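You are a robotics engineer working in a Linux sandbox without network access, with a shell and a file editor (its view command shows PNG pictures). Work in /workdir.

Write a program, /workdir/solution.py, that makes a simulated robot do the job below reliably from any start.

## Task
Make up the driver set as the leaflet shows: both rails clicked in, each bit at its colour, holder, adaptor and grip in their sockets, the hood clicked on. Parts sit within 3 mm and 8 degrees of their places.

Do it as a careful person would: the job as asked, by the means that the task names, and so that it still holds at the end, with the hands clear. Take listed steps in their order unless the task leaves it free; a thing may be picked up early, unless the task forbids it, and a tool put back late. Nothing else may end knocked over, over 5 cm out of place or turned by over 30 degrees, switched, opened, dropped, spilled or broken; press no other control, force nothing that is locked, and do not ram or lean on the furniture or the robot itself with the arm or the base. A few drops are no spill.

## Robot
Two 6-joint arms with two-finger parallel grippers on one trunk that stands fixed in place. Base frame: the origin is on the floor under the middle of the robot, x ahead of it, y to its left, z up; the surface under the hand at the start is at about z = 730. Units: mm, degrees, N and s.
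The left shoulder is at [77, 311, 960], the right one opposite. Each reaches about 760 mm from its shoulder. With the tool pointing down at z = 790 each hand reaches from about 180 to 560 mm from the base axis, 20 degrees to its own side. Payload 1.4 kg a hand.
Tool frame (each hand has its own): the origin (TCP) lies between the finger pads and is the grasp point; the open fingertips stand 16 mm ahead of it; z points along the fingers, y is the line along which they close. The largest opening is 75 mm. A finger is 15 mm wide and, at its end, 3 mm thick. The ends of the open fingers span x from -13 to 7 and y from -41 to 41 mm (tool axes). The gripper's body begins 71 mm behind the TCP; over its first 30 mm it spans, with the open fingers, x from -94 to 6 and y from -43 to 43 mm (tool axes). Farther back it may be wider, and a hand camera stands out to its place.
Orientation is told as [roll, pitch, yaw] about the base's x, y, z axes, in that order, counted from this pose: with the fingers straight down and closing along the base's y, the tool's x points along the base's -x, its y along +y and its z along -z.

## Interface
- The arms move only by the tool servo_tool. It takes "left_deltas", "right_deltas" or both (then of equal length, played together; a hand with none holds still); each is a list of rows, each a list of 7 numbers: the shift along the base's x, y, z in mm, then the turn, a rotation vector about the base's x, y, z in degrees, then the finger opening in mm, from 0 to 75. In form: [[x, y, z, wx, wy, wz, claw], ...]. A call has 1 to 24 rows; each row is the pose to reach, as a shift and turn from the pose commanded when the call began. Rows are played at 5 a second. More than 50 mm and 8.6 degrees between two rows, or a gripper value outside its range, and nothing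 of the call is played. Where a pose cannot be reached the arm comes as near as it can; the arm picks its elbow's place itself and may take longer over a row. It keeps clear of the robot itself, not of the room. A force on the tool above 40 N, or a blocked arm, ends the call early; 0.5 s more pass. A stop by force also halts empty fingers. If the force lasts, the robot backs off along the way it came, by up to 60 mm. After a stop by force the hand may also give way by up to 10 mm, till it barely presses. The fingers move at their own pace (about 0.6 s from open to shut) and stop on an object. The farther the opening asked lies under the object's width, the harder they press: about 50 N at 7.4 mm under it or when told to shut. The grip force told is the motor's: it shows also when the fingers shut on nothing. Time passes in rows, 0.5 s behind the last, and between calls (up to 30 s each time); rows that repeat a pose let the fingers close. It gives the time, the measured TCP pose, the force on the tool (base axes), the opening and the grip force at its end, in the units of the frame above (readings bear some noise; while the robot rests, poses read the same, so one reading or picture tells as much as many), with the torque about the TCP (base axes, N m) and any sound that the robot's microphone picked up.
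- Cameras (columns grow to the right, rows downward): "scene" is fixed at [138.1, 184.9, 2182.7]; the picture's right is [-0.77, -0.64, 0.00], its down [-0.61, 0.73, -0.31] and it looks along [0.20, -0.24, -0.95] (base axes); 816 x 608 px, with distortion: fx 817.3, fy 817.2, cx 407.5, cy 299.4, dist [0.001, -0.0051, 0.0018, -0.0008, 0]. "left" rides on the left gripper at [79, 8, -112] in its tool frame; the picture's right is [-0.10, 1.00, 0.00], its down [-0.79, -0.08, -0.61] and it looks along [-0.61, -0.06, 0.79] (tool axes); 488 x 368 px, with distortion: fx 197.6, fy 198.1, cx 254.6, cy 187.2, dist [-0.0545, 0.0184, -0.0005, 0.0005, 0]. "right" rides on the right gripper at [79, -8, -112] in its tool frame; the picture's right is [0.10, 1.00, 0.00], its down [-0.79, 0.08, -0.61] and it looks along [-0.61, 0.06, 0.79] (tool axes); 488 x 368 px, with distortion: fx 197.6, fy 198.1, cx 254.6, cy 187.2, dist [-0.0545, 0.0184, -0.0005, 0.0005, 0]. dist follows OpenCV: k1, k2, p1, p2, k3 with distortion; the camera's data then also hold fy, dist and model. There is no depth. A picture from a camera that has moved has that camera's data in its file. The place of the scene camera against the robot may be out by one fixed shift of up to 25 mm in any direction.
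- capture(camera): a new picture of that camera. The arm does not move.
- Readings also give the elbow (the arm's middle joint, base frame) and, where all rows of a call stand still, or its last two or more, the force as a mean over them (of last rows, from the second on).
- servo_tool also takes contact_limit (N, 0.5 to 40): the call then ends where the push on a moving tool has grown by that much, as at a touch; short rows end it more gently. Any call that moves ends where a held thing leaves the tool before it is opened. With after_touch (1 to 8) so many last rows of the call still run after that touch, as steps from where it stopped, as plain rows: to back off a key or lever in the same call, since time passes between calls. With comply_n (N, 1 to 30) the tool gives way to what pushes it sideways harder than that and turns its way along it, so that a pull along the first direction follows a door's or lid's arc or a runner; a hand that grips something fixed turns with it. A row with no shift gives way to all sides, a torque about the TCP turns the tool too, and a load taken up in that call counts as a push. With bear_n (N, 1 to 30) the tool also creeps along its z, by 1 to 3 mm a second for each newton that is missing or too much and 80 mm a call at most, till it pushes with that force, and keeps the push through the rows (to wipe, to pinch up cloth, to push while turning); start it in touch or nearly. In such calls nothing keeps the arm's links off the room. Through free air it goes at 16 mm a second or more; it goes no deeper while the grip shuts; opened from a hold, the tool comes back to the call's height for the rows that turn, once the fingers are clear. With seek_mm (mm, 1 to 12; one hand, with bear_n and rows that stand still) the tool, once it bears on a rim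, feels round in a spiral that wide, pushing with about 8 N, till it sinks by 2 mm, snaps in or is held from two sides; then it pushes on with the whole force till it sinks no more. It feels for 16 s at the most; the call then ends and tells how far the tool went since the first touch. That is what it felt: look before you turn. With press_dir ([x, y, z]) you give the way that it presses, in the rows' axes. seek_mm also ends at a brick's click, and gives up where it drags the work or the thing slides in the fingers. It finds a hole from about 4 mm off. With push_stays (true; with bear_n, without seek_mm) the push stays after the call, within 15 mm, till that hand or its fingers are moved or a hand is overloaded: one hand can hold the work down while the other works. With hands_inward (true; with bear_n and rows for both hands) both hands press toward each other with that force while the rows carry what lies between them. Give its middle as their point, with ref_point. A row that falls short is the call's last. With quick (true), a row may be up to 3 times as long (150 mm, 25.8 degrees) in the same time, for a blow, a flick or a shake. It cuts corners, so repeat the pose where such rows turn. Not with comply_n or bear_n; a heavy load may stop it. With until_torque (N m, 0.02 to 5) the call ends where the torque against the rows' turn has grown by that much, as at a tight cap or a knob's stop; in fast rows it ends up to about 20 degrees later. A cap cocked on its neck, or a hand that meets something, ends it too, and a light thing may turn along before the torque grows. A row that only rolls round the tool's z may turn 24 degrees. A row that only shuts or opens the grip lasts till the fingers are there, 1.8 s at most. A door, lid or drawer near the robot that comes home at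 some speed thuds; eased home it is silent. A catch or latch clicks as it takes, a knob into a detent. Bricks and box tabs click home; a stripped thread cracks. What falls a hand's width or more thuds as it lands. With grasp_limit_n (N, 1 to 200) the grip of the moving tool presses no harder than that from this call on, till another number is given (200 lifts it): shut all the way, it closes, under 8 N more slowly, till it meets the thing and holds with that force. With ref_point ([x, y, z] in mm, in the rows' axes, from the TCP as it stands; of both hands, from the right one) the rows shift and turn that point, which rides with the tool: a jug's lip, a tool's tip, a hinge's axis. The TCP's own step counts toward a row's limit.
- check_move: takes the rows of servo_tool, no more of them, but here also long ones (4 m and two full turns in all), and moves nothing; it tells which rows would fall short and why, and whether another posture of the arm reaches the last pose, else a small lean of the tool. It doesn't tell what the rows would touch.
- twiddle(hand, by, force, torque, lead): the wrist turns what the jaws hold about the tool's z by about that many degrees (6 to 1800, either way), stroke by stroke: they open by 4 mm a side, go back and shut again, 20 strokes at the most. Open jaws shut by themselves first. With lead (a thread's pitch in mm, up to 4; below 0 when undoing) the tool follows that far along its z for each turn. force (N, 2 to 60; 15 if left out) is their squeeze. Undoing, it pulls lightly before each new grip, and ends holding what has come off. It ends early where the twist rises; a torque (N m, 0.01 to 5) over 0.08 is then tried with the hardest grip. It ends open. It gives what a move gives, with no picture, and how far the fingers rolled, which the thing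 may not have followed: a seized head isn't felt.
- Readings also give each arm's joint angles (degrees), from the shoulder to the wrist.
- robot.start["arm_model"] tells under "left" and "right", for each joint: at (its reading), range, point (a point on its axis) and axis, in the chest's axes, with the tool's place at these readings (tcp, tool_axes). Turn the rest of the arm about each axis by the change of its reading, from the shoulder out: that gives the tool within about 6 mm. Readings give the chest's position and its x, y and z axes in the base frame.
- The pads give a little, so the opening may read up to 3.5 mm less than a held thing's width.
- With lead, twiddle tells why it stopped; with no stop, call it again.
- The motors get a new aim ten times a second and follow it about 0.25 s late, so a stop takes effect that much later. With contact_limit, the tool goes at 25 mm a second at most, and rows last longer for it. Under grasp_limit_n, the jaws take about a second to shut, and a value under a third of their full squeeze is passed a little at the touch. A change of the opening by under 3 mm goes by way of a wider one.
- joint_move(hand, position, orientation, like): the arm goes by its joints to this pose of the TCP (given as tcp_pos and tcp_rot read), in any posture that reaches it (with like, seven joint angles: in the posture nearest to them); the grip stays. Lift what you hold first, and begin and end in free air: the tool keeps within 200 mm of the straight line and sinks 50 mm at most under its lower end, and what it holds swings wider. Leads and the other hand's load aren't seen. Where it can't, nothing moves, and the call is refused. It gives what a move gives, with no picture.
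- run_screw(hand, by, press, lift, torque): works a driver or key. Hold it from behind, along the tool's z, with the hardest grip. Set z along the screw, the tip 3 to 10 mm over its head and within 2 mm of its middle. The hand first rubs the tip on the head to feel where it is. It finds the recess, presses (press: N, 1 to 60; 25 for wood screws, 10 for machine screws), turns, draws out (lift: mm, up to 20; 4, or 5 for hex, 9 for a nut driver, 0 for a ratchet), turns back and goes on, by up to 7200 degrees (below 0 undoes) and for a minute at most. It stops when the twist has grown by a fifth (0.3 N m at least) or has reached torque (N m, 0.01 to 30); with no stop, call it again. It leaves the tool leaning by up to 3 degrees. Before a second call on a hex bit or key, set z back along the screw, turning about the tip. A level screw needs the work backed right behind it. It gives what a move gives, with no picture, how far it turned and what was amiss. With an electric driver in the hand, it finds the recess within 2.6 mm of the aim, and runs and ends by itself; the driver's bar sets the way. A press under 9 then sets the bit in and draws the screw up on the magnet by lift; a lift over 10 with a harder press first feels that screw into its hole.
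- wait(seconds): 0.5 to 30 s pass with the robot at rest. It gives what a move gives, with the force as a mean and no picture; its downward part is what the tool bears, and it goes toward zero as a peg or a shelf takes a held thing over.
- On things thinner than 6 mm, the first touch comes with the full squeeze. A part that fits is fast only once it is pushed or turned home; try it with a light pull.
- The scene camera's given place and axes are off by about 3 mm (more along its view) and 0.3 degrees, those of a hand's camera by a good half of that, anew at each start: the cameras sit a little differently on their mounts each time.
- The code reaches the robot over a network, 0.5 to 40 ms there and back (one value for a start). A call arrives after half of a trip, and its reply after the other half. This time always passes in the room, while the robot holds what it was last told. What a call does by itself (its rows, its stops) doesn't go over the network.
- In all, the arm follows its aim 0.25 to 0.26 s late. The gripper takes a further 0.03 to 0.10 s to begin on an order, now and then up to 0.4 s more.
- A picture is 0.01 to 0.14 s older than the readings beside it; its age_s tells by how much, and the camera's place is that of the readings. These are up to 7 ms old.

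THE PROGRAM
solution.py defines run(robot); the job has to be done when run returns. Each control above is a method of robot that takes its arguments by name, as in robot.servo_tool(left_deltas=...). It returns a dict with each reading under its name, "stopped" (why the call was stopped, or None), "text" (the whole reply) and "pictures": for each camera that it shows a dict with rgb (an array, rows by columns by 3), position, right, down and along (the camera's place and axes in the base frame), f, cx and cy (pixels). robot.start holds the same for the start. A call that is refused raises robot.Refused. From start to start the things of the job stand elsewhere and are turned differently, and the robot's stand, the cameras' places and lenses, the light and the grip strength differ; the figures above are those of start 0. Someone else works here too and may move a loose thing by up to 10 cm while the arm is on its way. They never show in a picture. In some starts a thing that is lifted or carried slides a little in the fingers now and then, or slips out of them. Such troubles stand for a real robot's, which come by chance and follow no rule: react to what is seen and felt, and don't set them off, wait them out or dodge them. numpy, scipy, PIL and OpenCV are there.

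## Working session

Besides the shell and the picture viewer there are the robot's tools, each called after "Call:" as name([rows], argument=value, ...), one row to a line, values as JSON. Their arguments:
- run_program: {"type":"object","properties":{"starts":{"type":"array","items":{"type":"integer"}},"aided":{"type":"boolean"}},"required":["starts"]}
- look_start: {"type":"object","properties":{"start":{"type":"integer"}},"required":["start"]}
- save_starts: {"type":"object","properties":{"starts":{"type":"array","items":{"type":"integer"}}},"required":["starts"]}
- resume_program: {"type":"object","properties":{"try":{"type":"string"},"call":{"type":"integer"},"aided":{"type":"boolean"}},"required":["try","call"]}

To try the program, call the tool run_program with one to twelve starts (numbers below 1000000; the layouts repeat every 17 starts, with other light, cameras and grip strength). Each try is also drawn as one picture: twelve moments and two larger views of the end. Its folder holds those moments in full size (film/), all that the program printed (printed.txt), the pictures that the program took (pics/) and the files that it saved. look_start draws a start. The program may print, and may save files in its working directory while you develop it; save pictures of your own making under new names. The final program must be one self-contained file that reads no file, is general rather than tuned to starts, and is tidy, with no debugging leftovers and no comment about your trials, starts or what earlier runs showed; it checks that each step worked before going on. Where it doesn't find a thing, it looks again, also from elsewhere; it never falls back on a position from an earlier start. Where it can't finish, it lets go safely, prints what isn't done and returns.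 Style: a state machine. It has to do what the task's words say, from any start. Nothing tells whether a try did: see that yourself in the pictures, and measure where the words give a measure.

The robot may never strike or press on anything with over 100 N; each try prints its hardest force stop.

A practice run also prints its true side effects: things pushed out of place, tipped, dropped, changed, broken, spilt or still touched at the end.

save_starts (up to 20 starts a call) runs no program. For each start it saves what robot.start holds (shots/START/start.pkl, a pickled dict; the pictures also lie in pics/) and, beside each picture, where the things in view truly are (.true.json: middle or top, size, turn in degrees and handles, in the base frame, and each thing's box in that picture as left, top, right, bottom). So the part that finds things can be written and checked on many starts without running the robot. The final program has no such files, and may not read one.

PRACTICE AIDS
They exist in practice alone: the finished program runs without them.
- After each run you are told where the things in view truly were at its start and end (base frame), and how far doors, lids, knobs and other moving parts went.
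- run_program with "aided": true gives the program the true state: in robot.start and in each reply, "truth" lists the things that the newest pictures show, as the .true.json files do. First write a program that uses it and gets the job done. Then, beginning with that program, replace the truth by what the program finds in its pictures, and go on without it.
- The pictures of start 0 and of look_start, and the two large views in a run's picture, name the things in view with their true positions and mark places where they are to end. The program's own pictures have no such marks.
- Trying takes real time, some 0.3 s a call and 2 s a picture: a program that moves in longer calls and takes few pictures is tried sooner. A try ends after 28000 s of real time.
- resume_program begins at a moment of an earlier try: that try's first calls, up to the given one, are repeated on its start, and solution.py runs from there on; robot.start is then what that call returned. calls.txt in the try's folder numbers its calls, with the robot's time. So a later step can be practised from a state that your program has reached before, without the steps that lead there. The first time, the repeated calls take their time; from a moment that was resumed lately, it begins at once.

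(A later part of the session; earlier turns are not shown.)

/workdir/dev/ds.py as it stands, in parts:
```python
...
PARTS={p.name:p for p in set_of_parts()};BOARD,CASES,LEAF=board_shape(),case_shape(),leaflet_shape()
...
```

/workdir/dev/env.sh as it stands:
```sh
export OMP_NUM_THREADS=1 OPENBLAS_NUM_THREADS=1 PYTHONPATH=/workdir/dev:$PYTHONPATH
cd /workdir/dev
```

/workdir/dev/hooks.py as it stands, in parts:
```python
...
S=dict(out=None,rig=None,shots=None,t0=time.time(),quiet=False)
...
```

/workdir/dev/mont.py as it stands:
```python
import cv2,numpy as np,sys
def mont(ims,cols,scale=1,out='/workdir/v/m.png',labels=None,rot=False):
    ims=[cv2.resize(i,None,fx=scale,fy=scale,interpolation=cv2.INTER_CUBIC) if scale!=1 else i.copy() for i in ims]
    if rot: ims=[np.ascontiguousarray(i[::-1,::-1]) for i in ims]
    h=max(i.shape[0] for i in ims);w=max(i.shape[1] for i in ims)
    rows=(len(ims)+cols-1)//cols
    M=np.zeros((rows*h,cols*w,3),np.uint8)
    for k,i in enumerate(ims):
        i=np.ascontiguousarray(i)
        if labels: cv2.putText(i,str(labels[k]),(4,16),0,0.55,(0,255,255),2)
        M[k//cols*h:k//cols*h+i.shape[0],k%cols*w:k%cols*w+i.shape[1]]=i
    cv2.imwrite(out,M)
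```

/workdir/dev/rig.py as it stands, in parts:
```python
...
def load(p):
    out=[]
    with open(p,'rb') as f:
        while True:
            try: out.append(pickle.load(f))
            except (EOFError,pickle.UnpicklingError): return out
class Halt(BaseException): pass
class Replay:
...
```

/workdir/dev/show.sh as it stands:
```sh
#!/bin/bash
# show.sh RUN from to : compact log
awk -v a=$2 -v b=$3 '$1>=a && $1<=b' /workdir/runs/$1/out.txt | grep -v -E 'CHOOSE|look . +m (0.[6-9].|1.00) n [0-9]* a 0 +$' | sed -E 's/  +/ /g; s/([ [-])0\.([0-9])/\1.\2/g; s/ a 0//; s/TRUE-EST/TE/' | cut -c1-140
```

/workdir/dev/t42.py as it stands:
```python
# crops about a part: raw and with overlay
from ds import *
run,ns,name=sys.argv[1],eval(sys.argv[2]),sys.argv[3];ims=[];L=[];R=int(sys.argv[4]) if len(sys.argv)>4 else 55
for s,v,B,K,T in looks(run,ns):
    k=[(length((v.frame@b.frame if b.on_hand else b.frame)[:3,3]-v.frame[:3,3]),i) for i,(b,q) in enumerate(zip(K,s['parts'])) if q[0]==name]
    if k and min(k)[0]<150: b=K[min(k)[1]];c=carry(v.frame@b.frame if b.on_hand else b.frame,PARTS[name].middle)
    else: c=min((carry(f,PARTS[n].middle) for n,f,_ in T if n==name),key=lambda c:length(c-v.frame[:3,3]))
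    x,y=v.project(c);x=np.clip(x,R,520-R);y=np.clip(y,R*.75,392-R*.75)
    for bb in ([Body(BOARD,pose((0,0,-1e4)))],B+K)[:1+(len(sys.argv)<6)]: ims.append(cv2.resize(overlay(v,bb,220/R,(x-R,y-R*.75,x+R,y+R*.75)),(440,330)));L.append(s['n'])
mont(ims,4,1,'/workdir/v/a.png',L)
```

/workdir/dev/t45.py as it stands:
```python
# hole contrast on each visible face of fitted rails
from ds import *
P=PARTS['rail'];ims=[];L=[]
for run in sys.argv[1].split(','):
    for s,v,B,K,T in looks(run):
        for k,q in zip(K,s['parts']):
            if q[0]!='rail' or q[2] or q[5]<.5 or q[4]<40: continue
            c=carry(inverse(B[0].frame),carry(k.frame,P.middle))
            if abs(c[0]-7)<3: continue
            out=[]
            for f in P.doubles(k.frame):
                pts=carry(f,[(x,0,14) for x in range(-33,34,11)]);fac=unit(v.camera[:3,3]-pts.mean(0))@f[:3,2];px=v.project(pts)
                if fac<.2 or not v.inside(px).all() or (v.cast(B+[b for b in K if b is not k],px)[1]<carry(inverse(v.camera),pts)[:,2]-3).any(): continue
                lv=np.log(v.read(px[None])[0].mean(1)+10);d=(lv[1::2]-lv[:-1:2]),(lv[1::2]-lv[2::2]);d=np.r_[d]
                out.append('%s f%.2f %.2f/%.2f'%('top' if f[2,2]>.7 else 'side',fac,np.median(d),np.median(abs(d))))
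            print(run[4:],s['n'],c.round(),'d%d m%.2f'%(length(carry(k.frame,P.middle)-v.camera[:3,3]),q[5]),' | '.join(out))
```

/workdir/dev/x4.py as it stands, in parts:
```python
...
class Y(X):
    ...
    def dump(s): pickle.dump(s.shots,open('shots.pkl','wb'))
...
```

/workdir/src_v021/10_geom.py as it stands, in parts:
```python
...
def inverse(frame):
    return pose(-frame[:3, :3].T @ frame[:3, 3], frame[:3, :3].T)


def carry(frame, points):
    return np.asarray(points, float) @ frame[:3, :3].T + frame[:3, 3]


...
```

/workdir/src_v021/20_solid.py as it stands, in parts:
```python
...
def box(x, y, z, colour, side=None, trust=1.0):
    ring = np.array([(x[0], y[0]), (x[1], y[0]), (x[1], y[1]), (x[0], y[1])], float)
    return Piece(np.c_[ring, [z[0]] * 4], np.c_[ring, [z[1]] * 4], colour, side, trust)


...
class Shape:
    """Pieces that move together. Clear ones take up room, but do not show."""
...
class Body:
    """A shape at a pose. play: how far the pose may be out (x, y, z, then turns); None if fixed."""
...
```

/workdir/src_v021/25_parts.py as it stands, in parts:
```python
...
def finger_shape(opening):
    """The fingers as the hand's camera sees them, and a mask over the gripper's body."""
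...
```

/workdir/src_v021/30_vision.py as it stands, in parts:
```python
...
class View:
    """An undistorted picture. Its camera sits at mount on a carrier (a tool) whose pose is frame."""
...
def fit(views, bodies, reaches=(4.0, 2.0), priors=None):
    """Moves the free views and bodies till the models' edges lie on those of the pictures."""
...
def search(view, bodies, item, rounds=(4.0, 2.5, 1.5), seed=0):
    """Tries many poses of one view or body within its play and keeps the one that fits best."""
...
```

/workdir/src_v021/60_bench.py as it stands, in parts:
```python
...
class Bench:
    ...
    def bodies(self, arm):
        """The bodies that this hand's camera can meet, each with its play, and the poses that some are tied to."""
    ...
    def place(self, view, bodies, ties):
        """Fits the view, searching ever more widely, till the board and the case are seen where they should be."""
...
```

View /workdir/v/a.png

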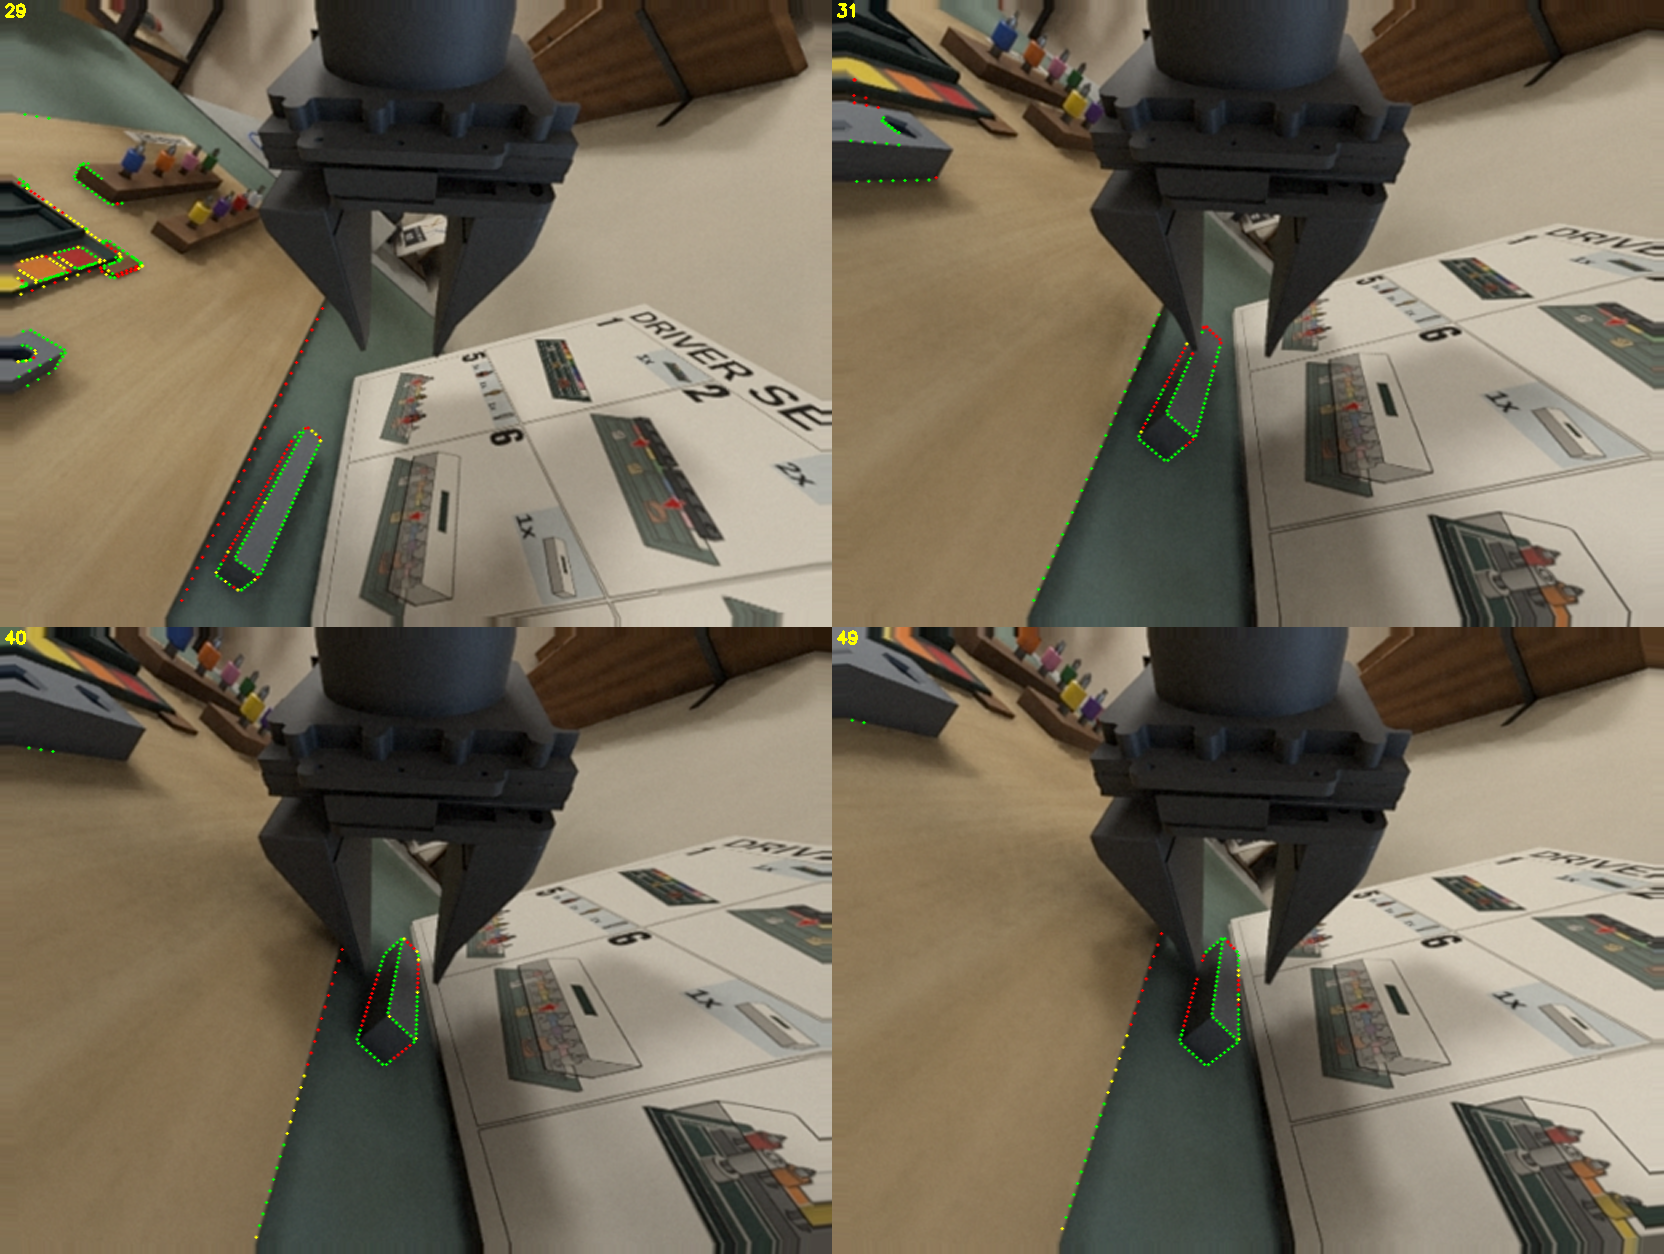

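```bash
cd /workdir; . dev/env.sh; cat > t48.py <<'E'
# dump the inputs of place() for later experiments
from lib import *
import hooks
from rig import Replay,Halt
run_=sys.argv[1];R=Replay(run_);hooks.S['quiet']=True;out=[]
pl=Bench.place
def spy(self,view,bodies,ties):
    out.append(dict(n=R.n,frame=view.frame,play=view.play,mount=view.mount,bodies=[(getattr(b,'name',None),b.frame,b.play,b.on_hand,b.used,ties.get(b)) for b in bodies],open=abs(bodies[3].shape.pieces[1].corners[0,1])*2+.8))
    if R.n>int(sys.argv[2]): raise Halt('x')
    return pl(self,view,bodies,ties)
Bench.place=spy
try: run(R)
except Halt: pass
pickle.dump(out,open(f'/workdir/v/place_{run_}.pkl','wb'));print(len(out))
E
(python3 t48.py 021_start14 55; python3 t48.py 021_start15 130) & python3 t48.py 021_start8 100; python3 t48.py 021_start12 200; wait
cat > t49.py <<'E'
from ds import *
def variant(view,bodies,ties,reaches,always):
    before,play={i:i.frame for i in [view]+bodies},view.play
    if always or np.trace(np.linalg.inv(play)[:3,:3])>12: search(view,bodies,view,(4.,2.5,1.5),0)
    fit([view],bodies,reaches,{**before,**ties})
    return (bodies[0].seen*bodies[0].match+bodies[1].seen*bodies[1].match)/max(bodies[0].seen+bodies[1].seen,1e-6),bodies[0].seen+bodies[1].seen
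for run in sys.argv[1].split(','):
    C=load(f'/workdir/runs/{run}/calls.pkl')
    for d in pickle.load(open(f'/workdir/v/place_{run}.pkl','rb')):
        pic=list(C[d['n']][2]['pictures'].values())[0];res=[]
        x=carry(inverse(d['bodies'][0][1]),d['frame'][:3,3])
        if x[0]<float(sys.argv[2]): continue
        for half,reaches,always in ((75,(4,2,1.5),0),(0,(4,2,1.5),0),(0,(8,4,2,1.5),0),(0,(4,2,1.5),1)):
            v=View(pic,d['frame'],d['mount']);v.play=d['play'];fs=finger_shape(d['open']);h=half or max(48,d['open']/2+27)
            fs=Shape([box((-100,12),(-h,h),(-135,-44),(52,52,54),None,0)]+fs.pieces[1:])
            B=[];ties={}
            for k,(n,f,p,oh,u,t) in enumerate(d['bodies']):
                B.append(Body([BOARD,CASES,LEAF,fs][k] if k<4 else (PARTS[n].held_shape if oh else PARTS[n].shape),f,p,oh,u))
                if t is not None: ties[B[-1]]=t
            m,n=variant(v,B,ties,reaches,always);res.append((m,n,carry(inverse(B[0].frame),v.frame[:3,3])))
        print(run[9:],d['n'],x.round(),*['| %.2f/%d %s'%(m,n,(p-x).round(1)) for m,n,p in res])
E
python3 t49.py 021_start14,021_start8,021_start15 110 | sed 's/  */ /g'
```

```text
12
32
Not in place: rail, rail, red bit, orange bit, yellow bit, green bit, blue bit, purple bit, pink bit, white bit, holder, adaptor, grip, hood
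34
55
14 26 [176. 24. 122.] | 0.70/164 [ -0.5 3. -11.6] | 0.78/372 [-0.2 -0.8 -2. ] | 0.76/369 [-0.2 -0.7 -2. ] | 0.78/372 [-0.2 -0.8 -2. ]
14 29 [183. 18. 121.] | 0.77/199 [-1.5 1.1 2.8] | 0.76/364 [-0.7 1.4 4.3] | 0.76/366 [-0.6 1.4 4.3] | 0.76/364 [-0.7 1.4 4.3]
14 31 [202. 16. 28.] | 0.78/18 [-0.5 -0.3 6.3] | 0.92/220 [-0.6 -0.9 5.9] | 0.91/221 [-0.6 -1. 5.8] | 0.92/220 [-0.6 -0.9 5.9]
14 40 [203. 15. 15.] | 0.00/12 [-4.3 2.5 -1.7] | 0.83/143 [-2.2 0.9 -1.3] | 0.83/142 [-2.3 0.9 -1.3] | 0.83/143 [-2.2 0.9 -1.3]
14 49 [207. 14. 17.] | 0.70/13 [-0. 0.6 0.7] | 0.89/86 [0.6 0.6 0.7] | 0.90/85 [0.7 0.3 0.8] | 0.89/86 [0.6 0.6 0.7]
8 27 [151. 93. 123.] | 0.69/191 [-1.6 -1.1 -0.8] | 0.71/348 [-0.1 0.1 -0.9] | 0.72/349 [-0.1 0.1 -0.9] | 0.71/348 [-0.1 0.1 -0.9]
8 32 [194. 45. 119.] | 0.93/265 [-0.2 -2.6 -3.2] | 0.88/365 [-0.3 -1.9 -2.8] | 0.88/363 [-0.3 -1.8 -3. ] | 0.88/365 [-0.3 -1.9 -2.8]
8 34 [190. 35. 108.] | 0.92/274 [-1.1 2. -1.5] | 0.89/370 [-1.2 2.4 -1.3] | 0.88/370 [-1.2 2.7 -1.3] | 0.89/370 [-1.2 2.4 -1.3]
8 36 [201. 35. 18.] | 0.90/56 [0.6 0.9 1.2] | 0.93/248 [0.4 0.3 1.3] | 0.92/252 [0.3 0.6 1.2] | 0.93/248 [0.4 0.3 1.3]
8 38 [203. 34. 16.] | 0.91/42 [-0.2 0.2 0. ] | 0.92/246 [-0.5 -0.3 0.2] | 0.92/245 [-0.5 -0.2 -0. ] | 0.92/244 [-0.4 -0.4 0.2]
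8 44 [198. 35. 104.] | 0.94/215 [ 0.7 -2.7 -0.5] | 0.91/349 [ 0.7 -2.3 -0.2] | 0.91/353 [ 0.7 -2.2 -0.2] | 0.91/349 [ 0.7 -2.3 -0.2]
15 17 [ 122. -100. 107.] | 0.58/85 [1.3 1.5 0.8] | 0.58/85 [1.3 1.5 0.8] | 0.56/86 [1.3 1.5 0.8] | 0.58/85 [1.3 1.5 0.8]
15 25 [162. 52. 97.] | 0.73/261 [ 0.1 -3.1 0. ] | 0.73/261 [ 0.1 -3.1 0. ] | 0.71/254 [-0.1 -2.8 -0.1] | 0.73/261 [ 0.1 -3.1 0. ]
15 27 [111. 42. 98.] | 0.80/331 [ 0.4 0. -0.9] | 0.80/331 [ 0.4 0. -0.9] | 0.80/329 [ 0.4 -0. -0.9] | 0.80/331 [ 0.4 0. -0.9]
15 29 [154. -35. 122.] | 0.83/105 [-0.7 1.6 -0.4] | 0.83/240 [-0.4 0.3 -0.2] | 0.90/240 [-0.6 1.1 -0.3] | 0.83/240 [-0.4 0.3 -0.2]
15 32 [180. -45. 120.] | 0.82/123 [-1.5 0.4 1. ] | 0.84/149 [-1.8 0.9 0.9] | 0.84/144 [-1.8 0.9 0.9] | 0.84/149 [-1.8 0.9 0.9]
15 34 [190. -43. 22.] | 1.00/9 [-2.3 0.2 2.5] | 1.00/51 [ 0.3 0.2 -0.8] | 1.00/53 [ 0.4 0. -1.1] | 1.00/51 [ 0.3 0.2 -0.8]
15 43 [191. -43. 22.] | 1.00/8 [-0.2 -0.6 -0.3] | 0.47/37 [ 0.2 0.4 -0.7] | 0.50/38 [ 0.3 0.5 -0.8] | 0.47/37 [ 0.2 0.4 -0.7]
15 49 [153. -51. 103.] | 0.99/29 [-0.1 -0.8 -0.2] | 0.99/29 [-0.1 -0.8 -0.2] | 0.99/29 [-0.1 -0.8 -0.2] | 0.99/29 [-0.1 -0.8 -0.2]
15 51 [199. -32. 119.] | 0.95/101 [-0.4 -2.6 -0.6] | 0.94/112 [-0.6 -2.5 -0.6] | 0.94/112 [-0.6 -2.5 -0.6] | 0.94/112 [-0.6 -2.5 -0.6]
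15 53 [209. -28. 18.] | 1.00/15 [ 1.2 -0.3 -0.9] | 0.89/40 [ 1.1 -0.7 -0.9] | 0.89/43 [ 1.1 -0.9 -1. ] | 0.89/40 [ 1.1 -0.7 -0.9]
15 58 [202. -31. 103.] | 0.99/92 [-0.8 1.3 -0.9] | 0.99/111 [-1. 1.3 -0.8] | 0.99/110 [-1. 1.2 -0.8] | 0.99/111 [-1. 1.3 -0.8]
```

```bash
cd /workdir; . dev/env.sh; ./show.sh 021_start15 15 112 | grep -v -E "trimmed|look" | head -60; python3 t42.py 021_start15 '[17,32,34,43,49,53]' rail 70 >/dev/null
```

```text
15 found rail [173.1 65.6 7.1] [.00 .00 1.00] .73 .89 False False
15 found rail [184.6 -23.9 5.5] [.02 .59 .81] .66 .60 True False
15 SURVEY None None
17 doubt rail 111.00 .48
17 found hood [126.6 -236.6 30.1] [-.00 -.00 1.00] 1.50 .92 False False
17 SURVEY None None
19 found holder [-35.2 -235.0 27.0] [.00 .00 1.00] .49 .96 False True
19 found adaptor [8.2 -158.1 22.4] [-.00 -.00 1.00] 1.23 .81 False False
19 SURVEY None None
21 SURVEY None None
23 found grip [-80.5 -326.8 25.0] [.00 -.00 1.00] .47 .85 False False
23 APPROACH rail None
23 pick right l42 t0 True [29.8]
25 doubt rail 139.00 .73
25 doubt rail 84.00 .20
25 found rail [173.4 65.3 7.0] [-.00 -.00 1.00] .92 .73 False False
25 FIND rail right
25 SURVEY rail right
27 found rail [183.3 -24.8 6.7] [.11 -.53 .84] .57 .71 True False
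27 APPROACH rail right
27 pick right l7 t-57 False [71.2]
29 doubt rail 139.00 .22
29 found rail [191.7 -28.0 4.0] [-.06 -.42 .90] .43 .67 True False
29 APPROACH rail right
29 pick right l15 t34 False [52.9]
32 doubt rail 183.00 .78
32 found rail [192.6 -26.6 4.0] [-.09 -.34 .94] .37 .77 True False
32 GRASP rail right
34 align [2.9 -.12 -4.0 -.92 -1.6 .37] 3.50
43 align [.98 .41 -1.05 .17 .42 1.9] 1.09
45 shut .00 [20.7 -7.0 13.4]
45 SETBACK the jaws are empty
45 RECOVER rail right
47 FIND rail right
47 SURVEY rail right
49 doubt hood 80.00 .50
49 found rail [208.8 -23.9 -2.0] [-.00 1.00 -.00] .69 .79 False False
49 APPROACH rail right
49 pick right l20 t29 False [22.6]
51 doubt rail 124.00 .81
51 found rail [208.6 -23.4 -1.9] [-.00 1.00 -.00] .39 .81 False False
51 GRASP rail right
53 align [.85 -.65 -1.20 -.35 .08 .71] 1.13
56 shut 13.20 [9.7 -7.0 15.3]
58 slid rail [-.69 -.15 -2.0 -.11 .04 -.11] .33 .62 82.00 81.00
58 slid rail [.95 -.08 -3.6 .01 -.01 .21] .62 .77 81.00 83.00
58 CARRY rail right
58 way 19.36 [-75.0 -140.0 8.0] l19 t0 [43.1]
60 SET_DOWN rail right
62 align [-.27 1.20 1.23 .15 -.27 .50] .48
63 LET_GO rail right
67 FIND rail right
67 SURVEY rail right
69 found rail [-67.8 -141.5 8.0] [-.00 1.00 -.00] 1.26 .64 False False
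69 APPROACH rail right
69 pick right l19 t0 False [59.9]
71 doubt rail 82.00 .36
71 GRASP rail right
73 align [1.6 -.45 1.44 .30 -.01 -.13] 1.52
75 shut 12.90 [3.2 7.0 20.1]
```

View /workdir/v/a.png

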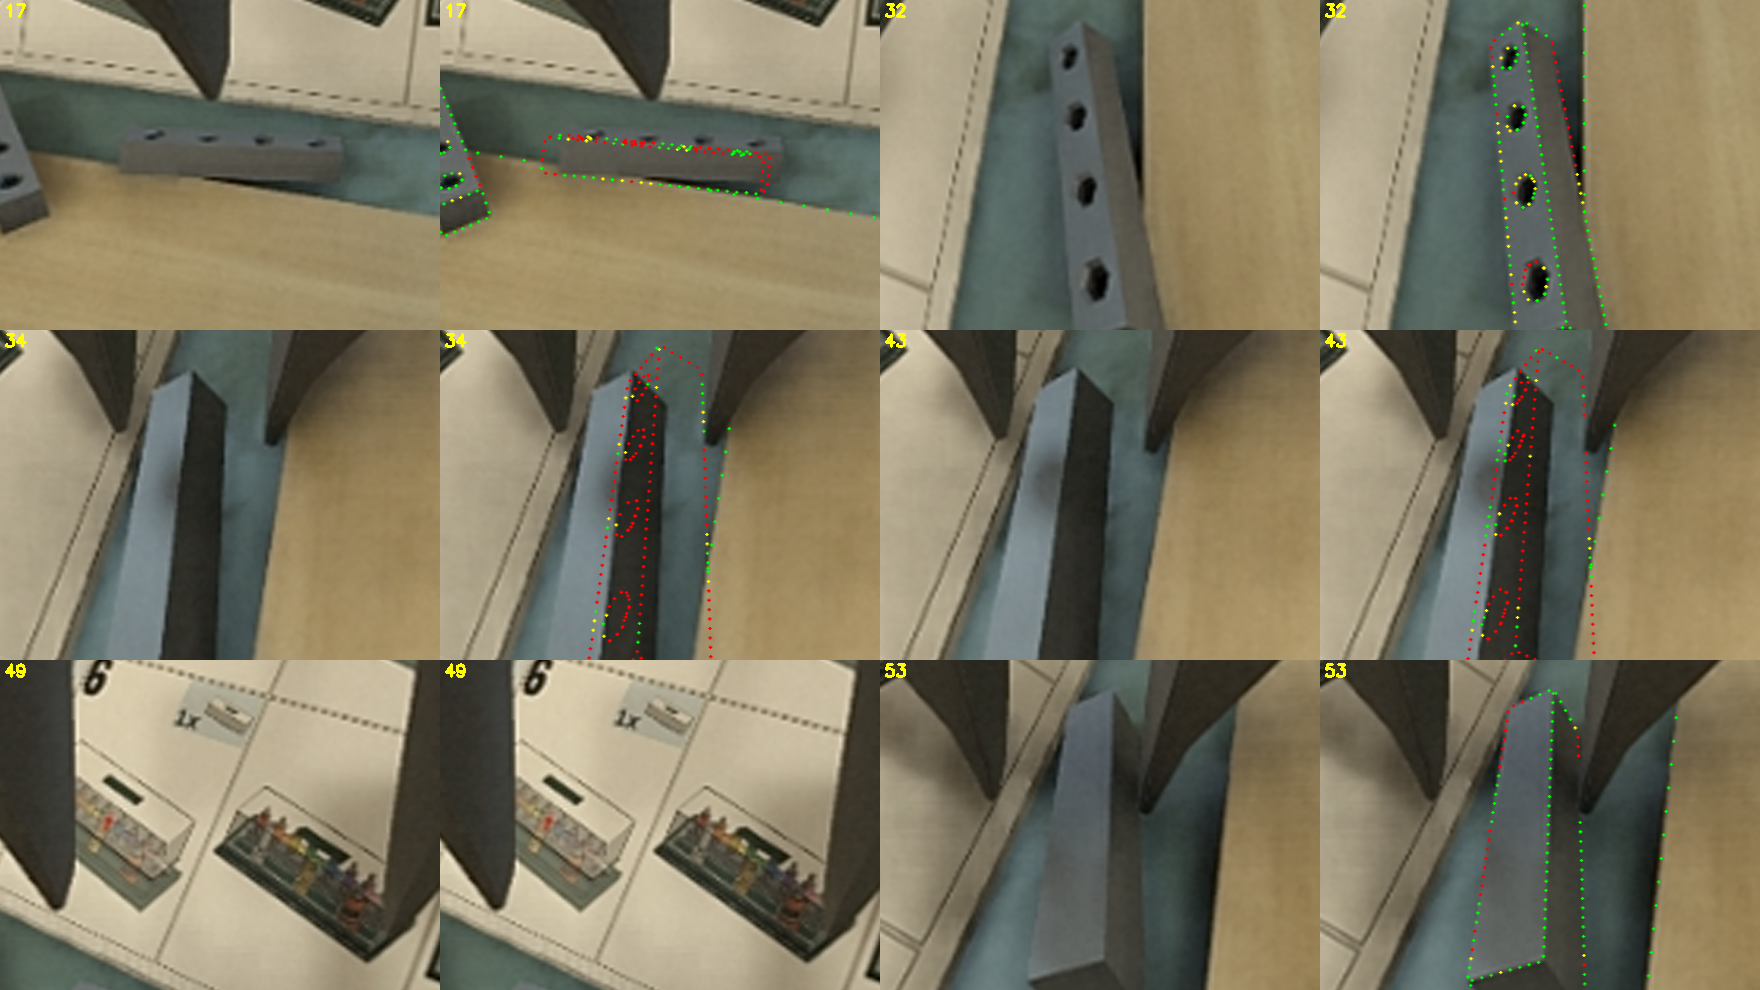

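```bash
cd /workdir; . dev/env.sh; python3 t45.py 021_start8,021_start15,020_start8 | grep -v -E "\[1[37][2-6]\. " | grep side | cut -c5-130 | head -40
```

```text
t8 17 [184.  70.   7.] d337 m0.68 side f0.84 0.01/0.05
t15 32 [193. -27.   4.] d216 m0.78 top f0.63 1.46/1.46 | side f0.55 -0.01/0.02
t15 51 [209. -23.  -2.] d218 m0.81 top f0.83 -0.01/0.01 | side f0.23 -0.01/0.02
t15 53 [211. -23.  -2.] d142 m0.80 top f0.55 -0.01/0.03 | side f0.28 0.01/0.17
t8 83 [185.  68.   6.] d281 m0.58 side f0.91 -0.05/0.09
t8 180 [187.  50.   6.] d342 m0.53 top f0.22 0.01/0.02 | side f0.94 -0.02/0.02
t8 194 [187.  50.   4.] d329 m0.83 side f0.96 0.05/0.08
t8 203 [188.  51.   5.] d410 m0.79 side f0.78 0.01/0.07
t8 207 [188.  51.   4.] d271 m0.82 side f0.94 -0.01/0.05
t8 212 [188.  51.   4.] d269 m0.82 side f0.94 -0.08/0.09
t8 216 [188.  52.   3.] d269 m0.81 side f0.93 0.08/0.11
t8 221 [189.  52.   3.] d265 m0.82 side f0.92 -0.01/0.05
t8 223 [190.  52.   2.] d264 m0.85 side f0.92 0.03/0.06
t8 227 [190.  52.   2.] d290 m0.64 side f0.93 -0.00/0.04
t8 229 [190.  52.   2.] d343 m0.76 side f0.72 -0.03/0.06
t8 236 [190.  52.   3.] d353 m0.80 side f0.72 -0.02/0.06
t8 238 [189.  53.   4.] d291 m0.89 side f0.93 -0.01/0.07
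t8 263 [189.  53.   2.] d276 m0.92 side f0.90 -0.03/0.09
t8 274 [189.  53.   3.] d284 m0.92 side f0.92 -0.06/0.08
t8 308 [189.  53.   2.] d373 m0.93 side f0.97 0.00/0.04
t8 506 [189.  55.   2.] d372 m0.97 side f0.97 0.02/0.02
t8 525 [190.  55.   2.] d347 m0.96 side f0.97 0.02/0.04
```

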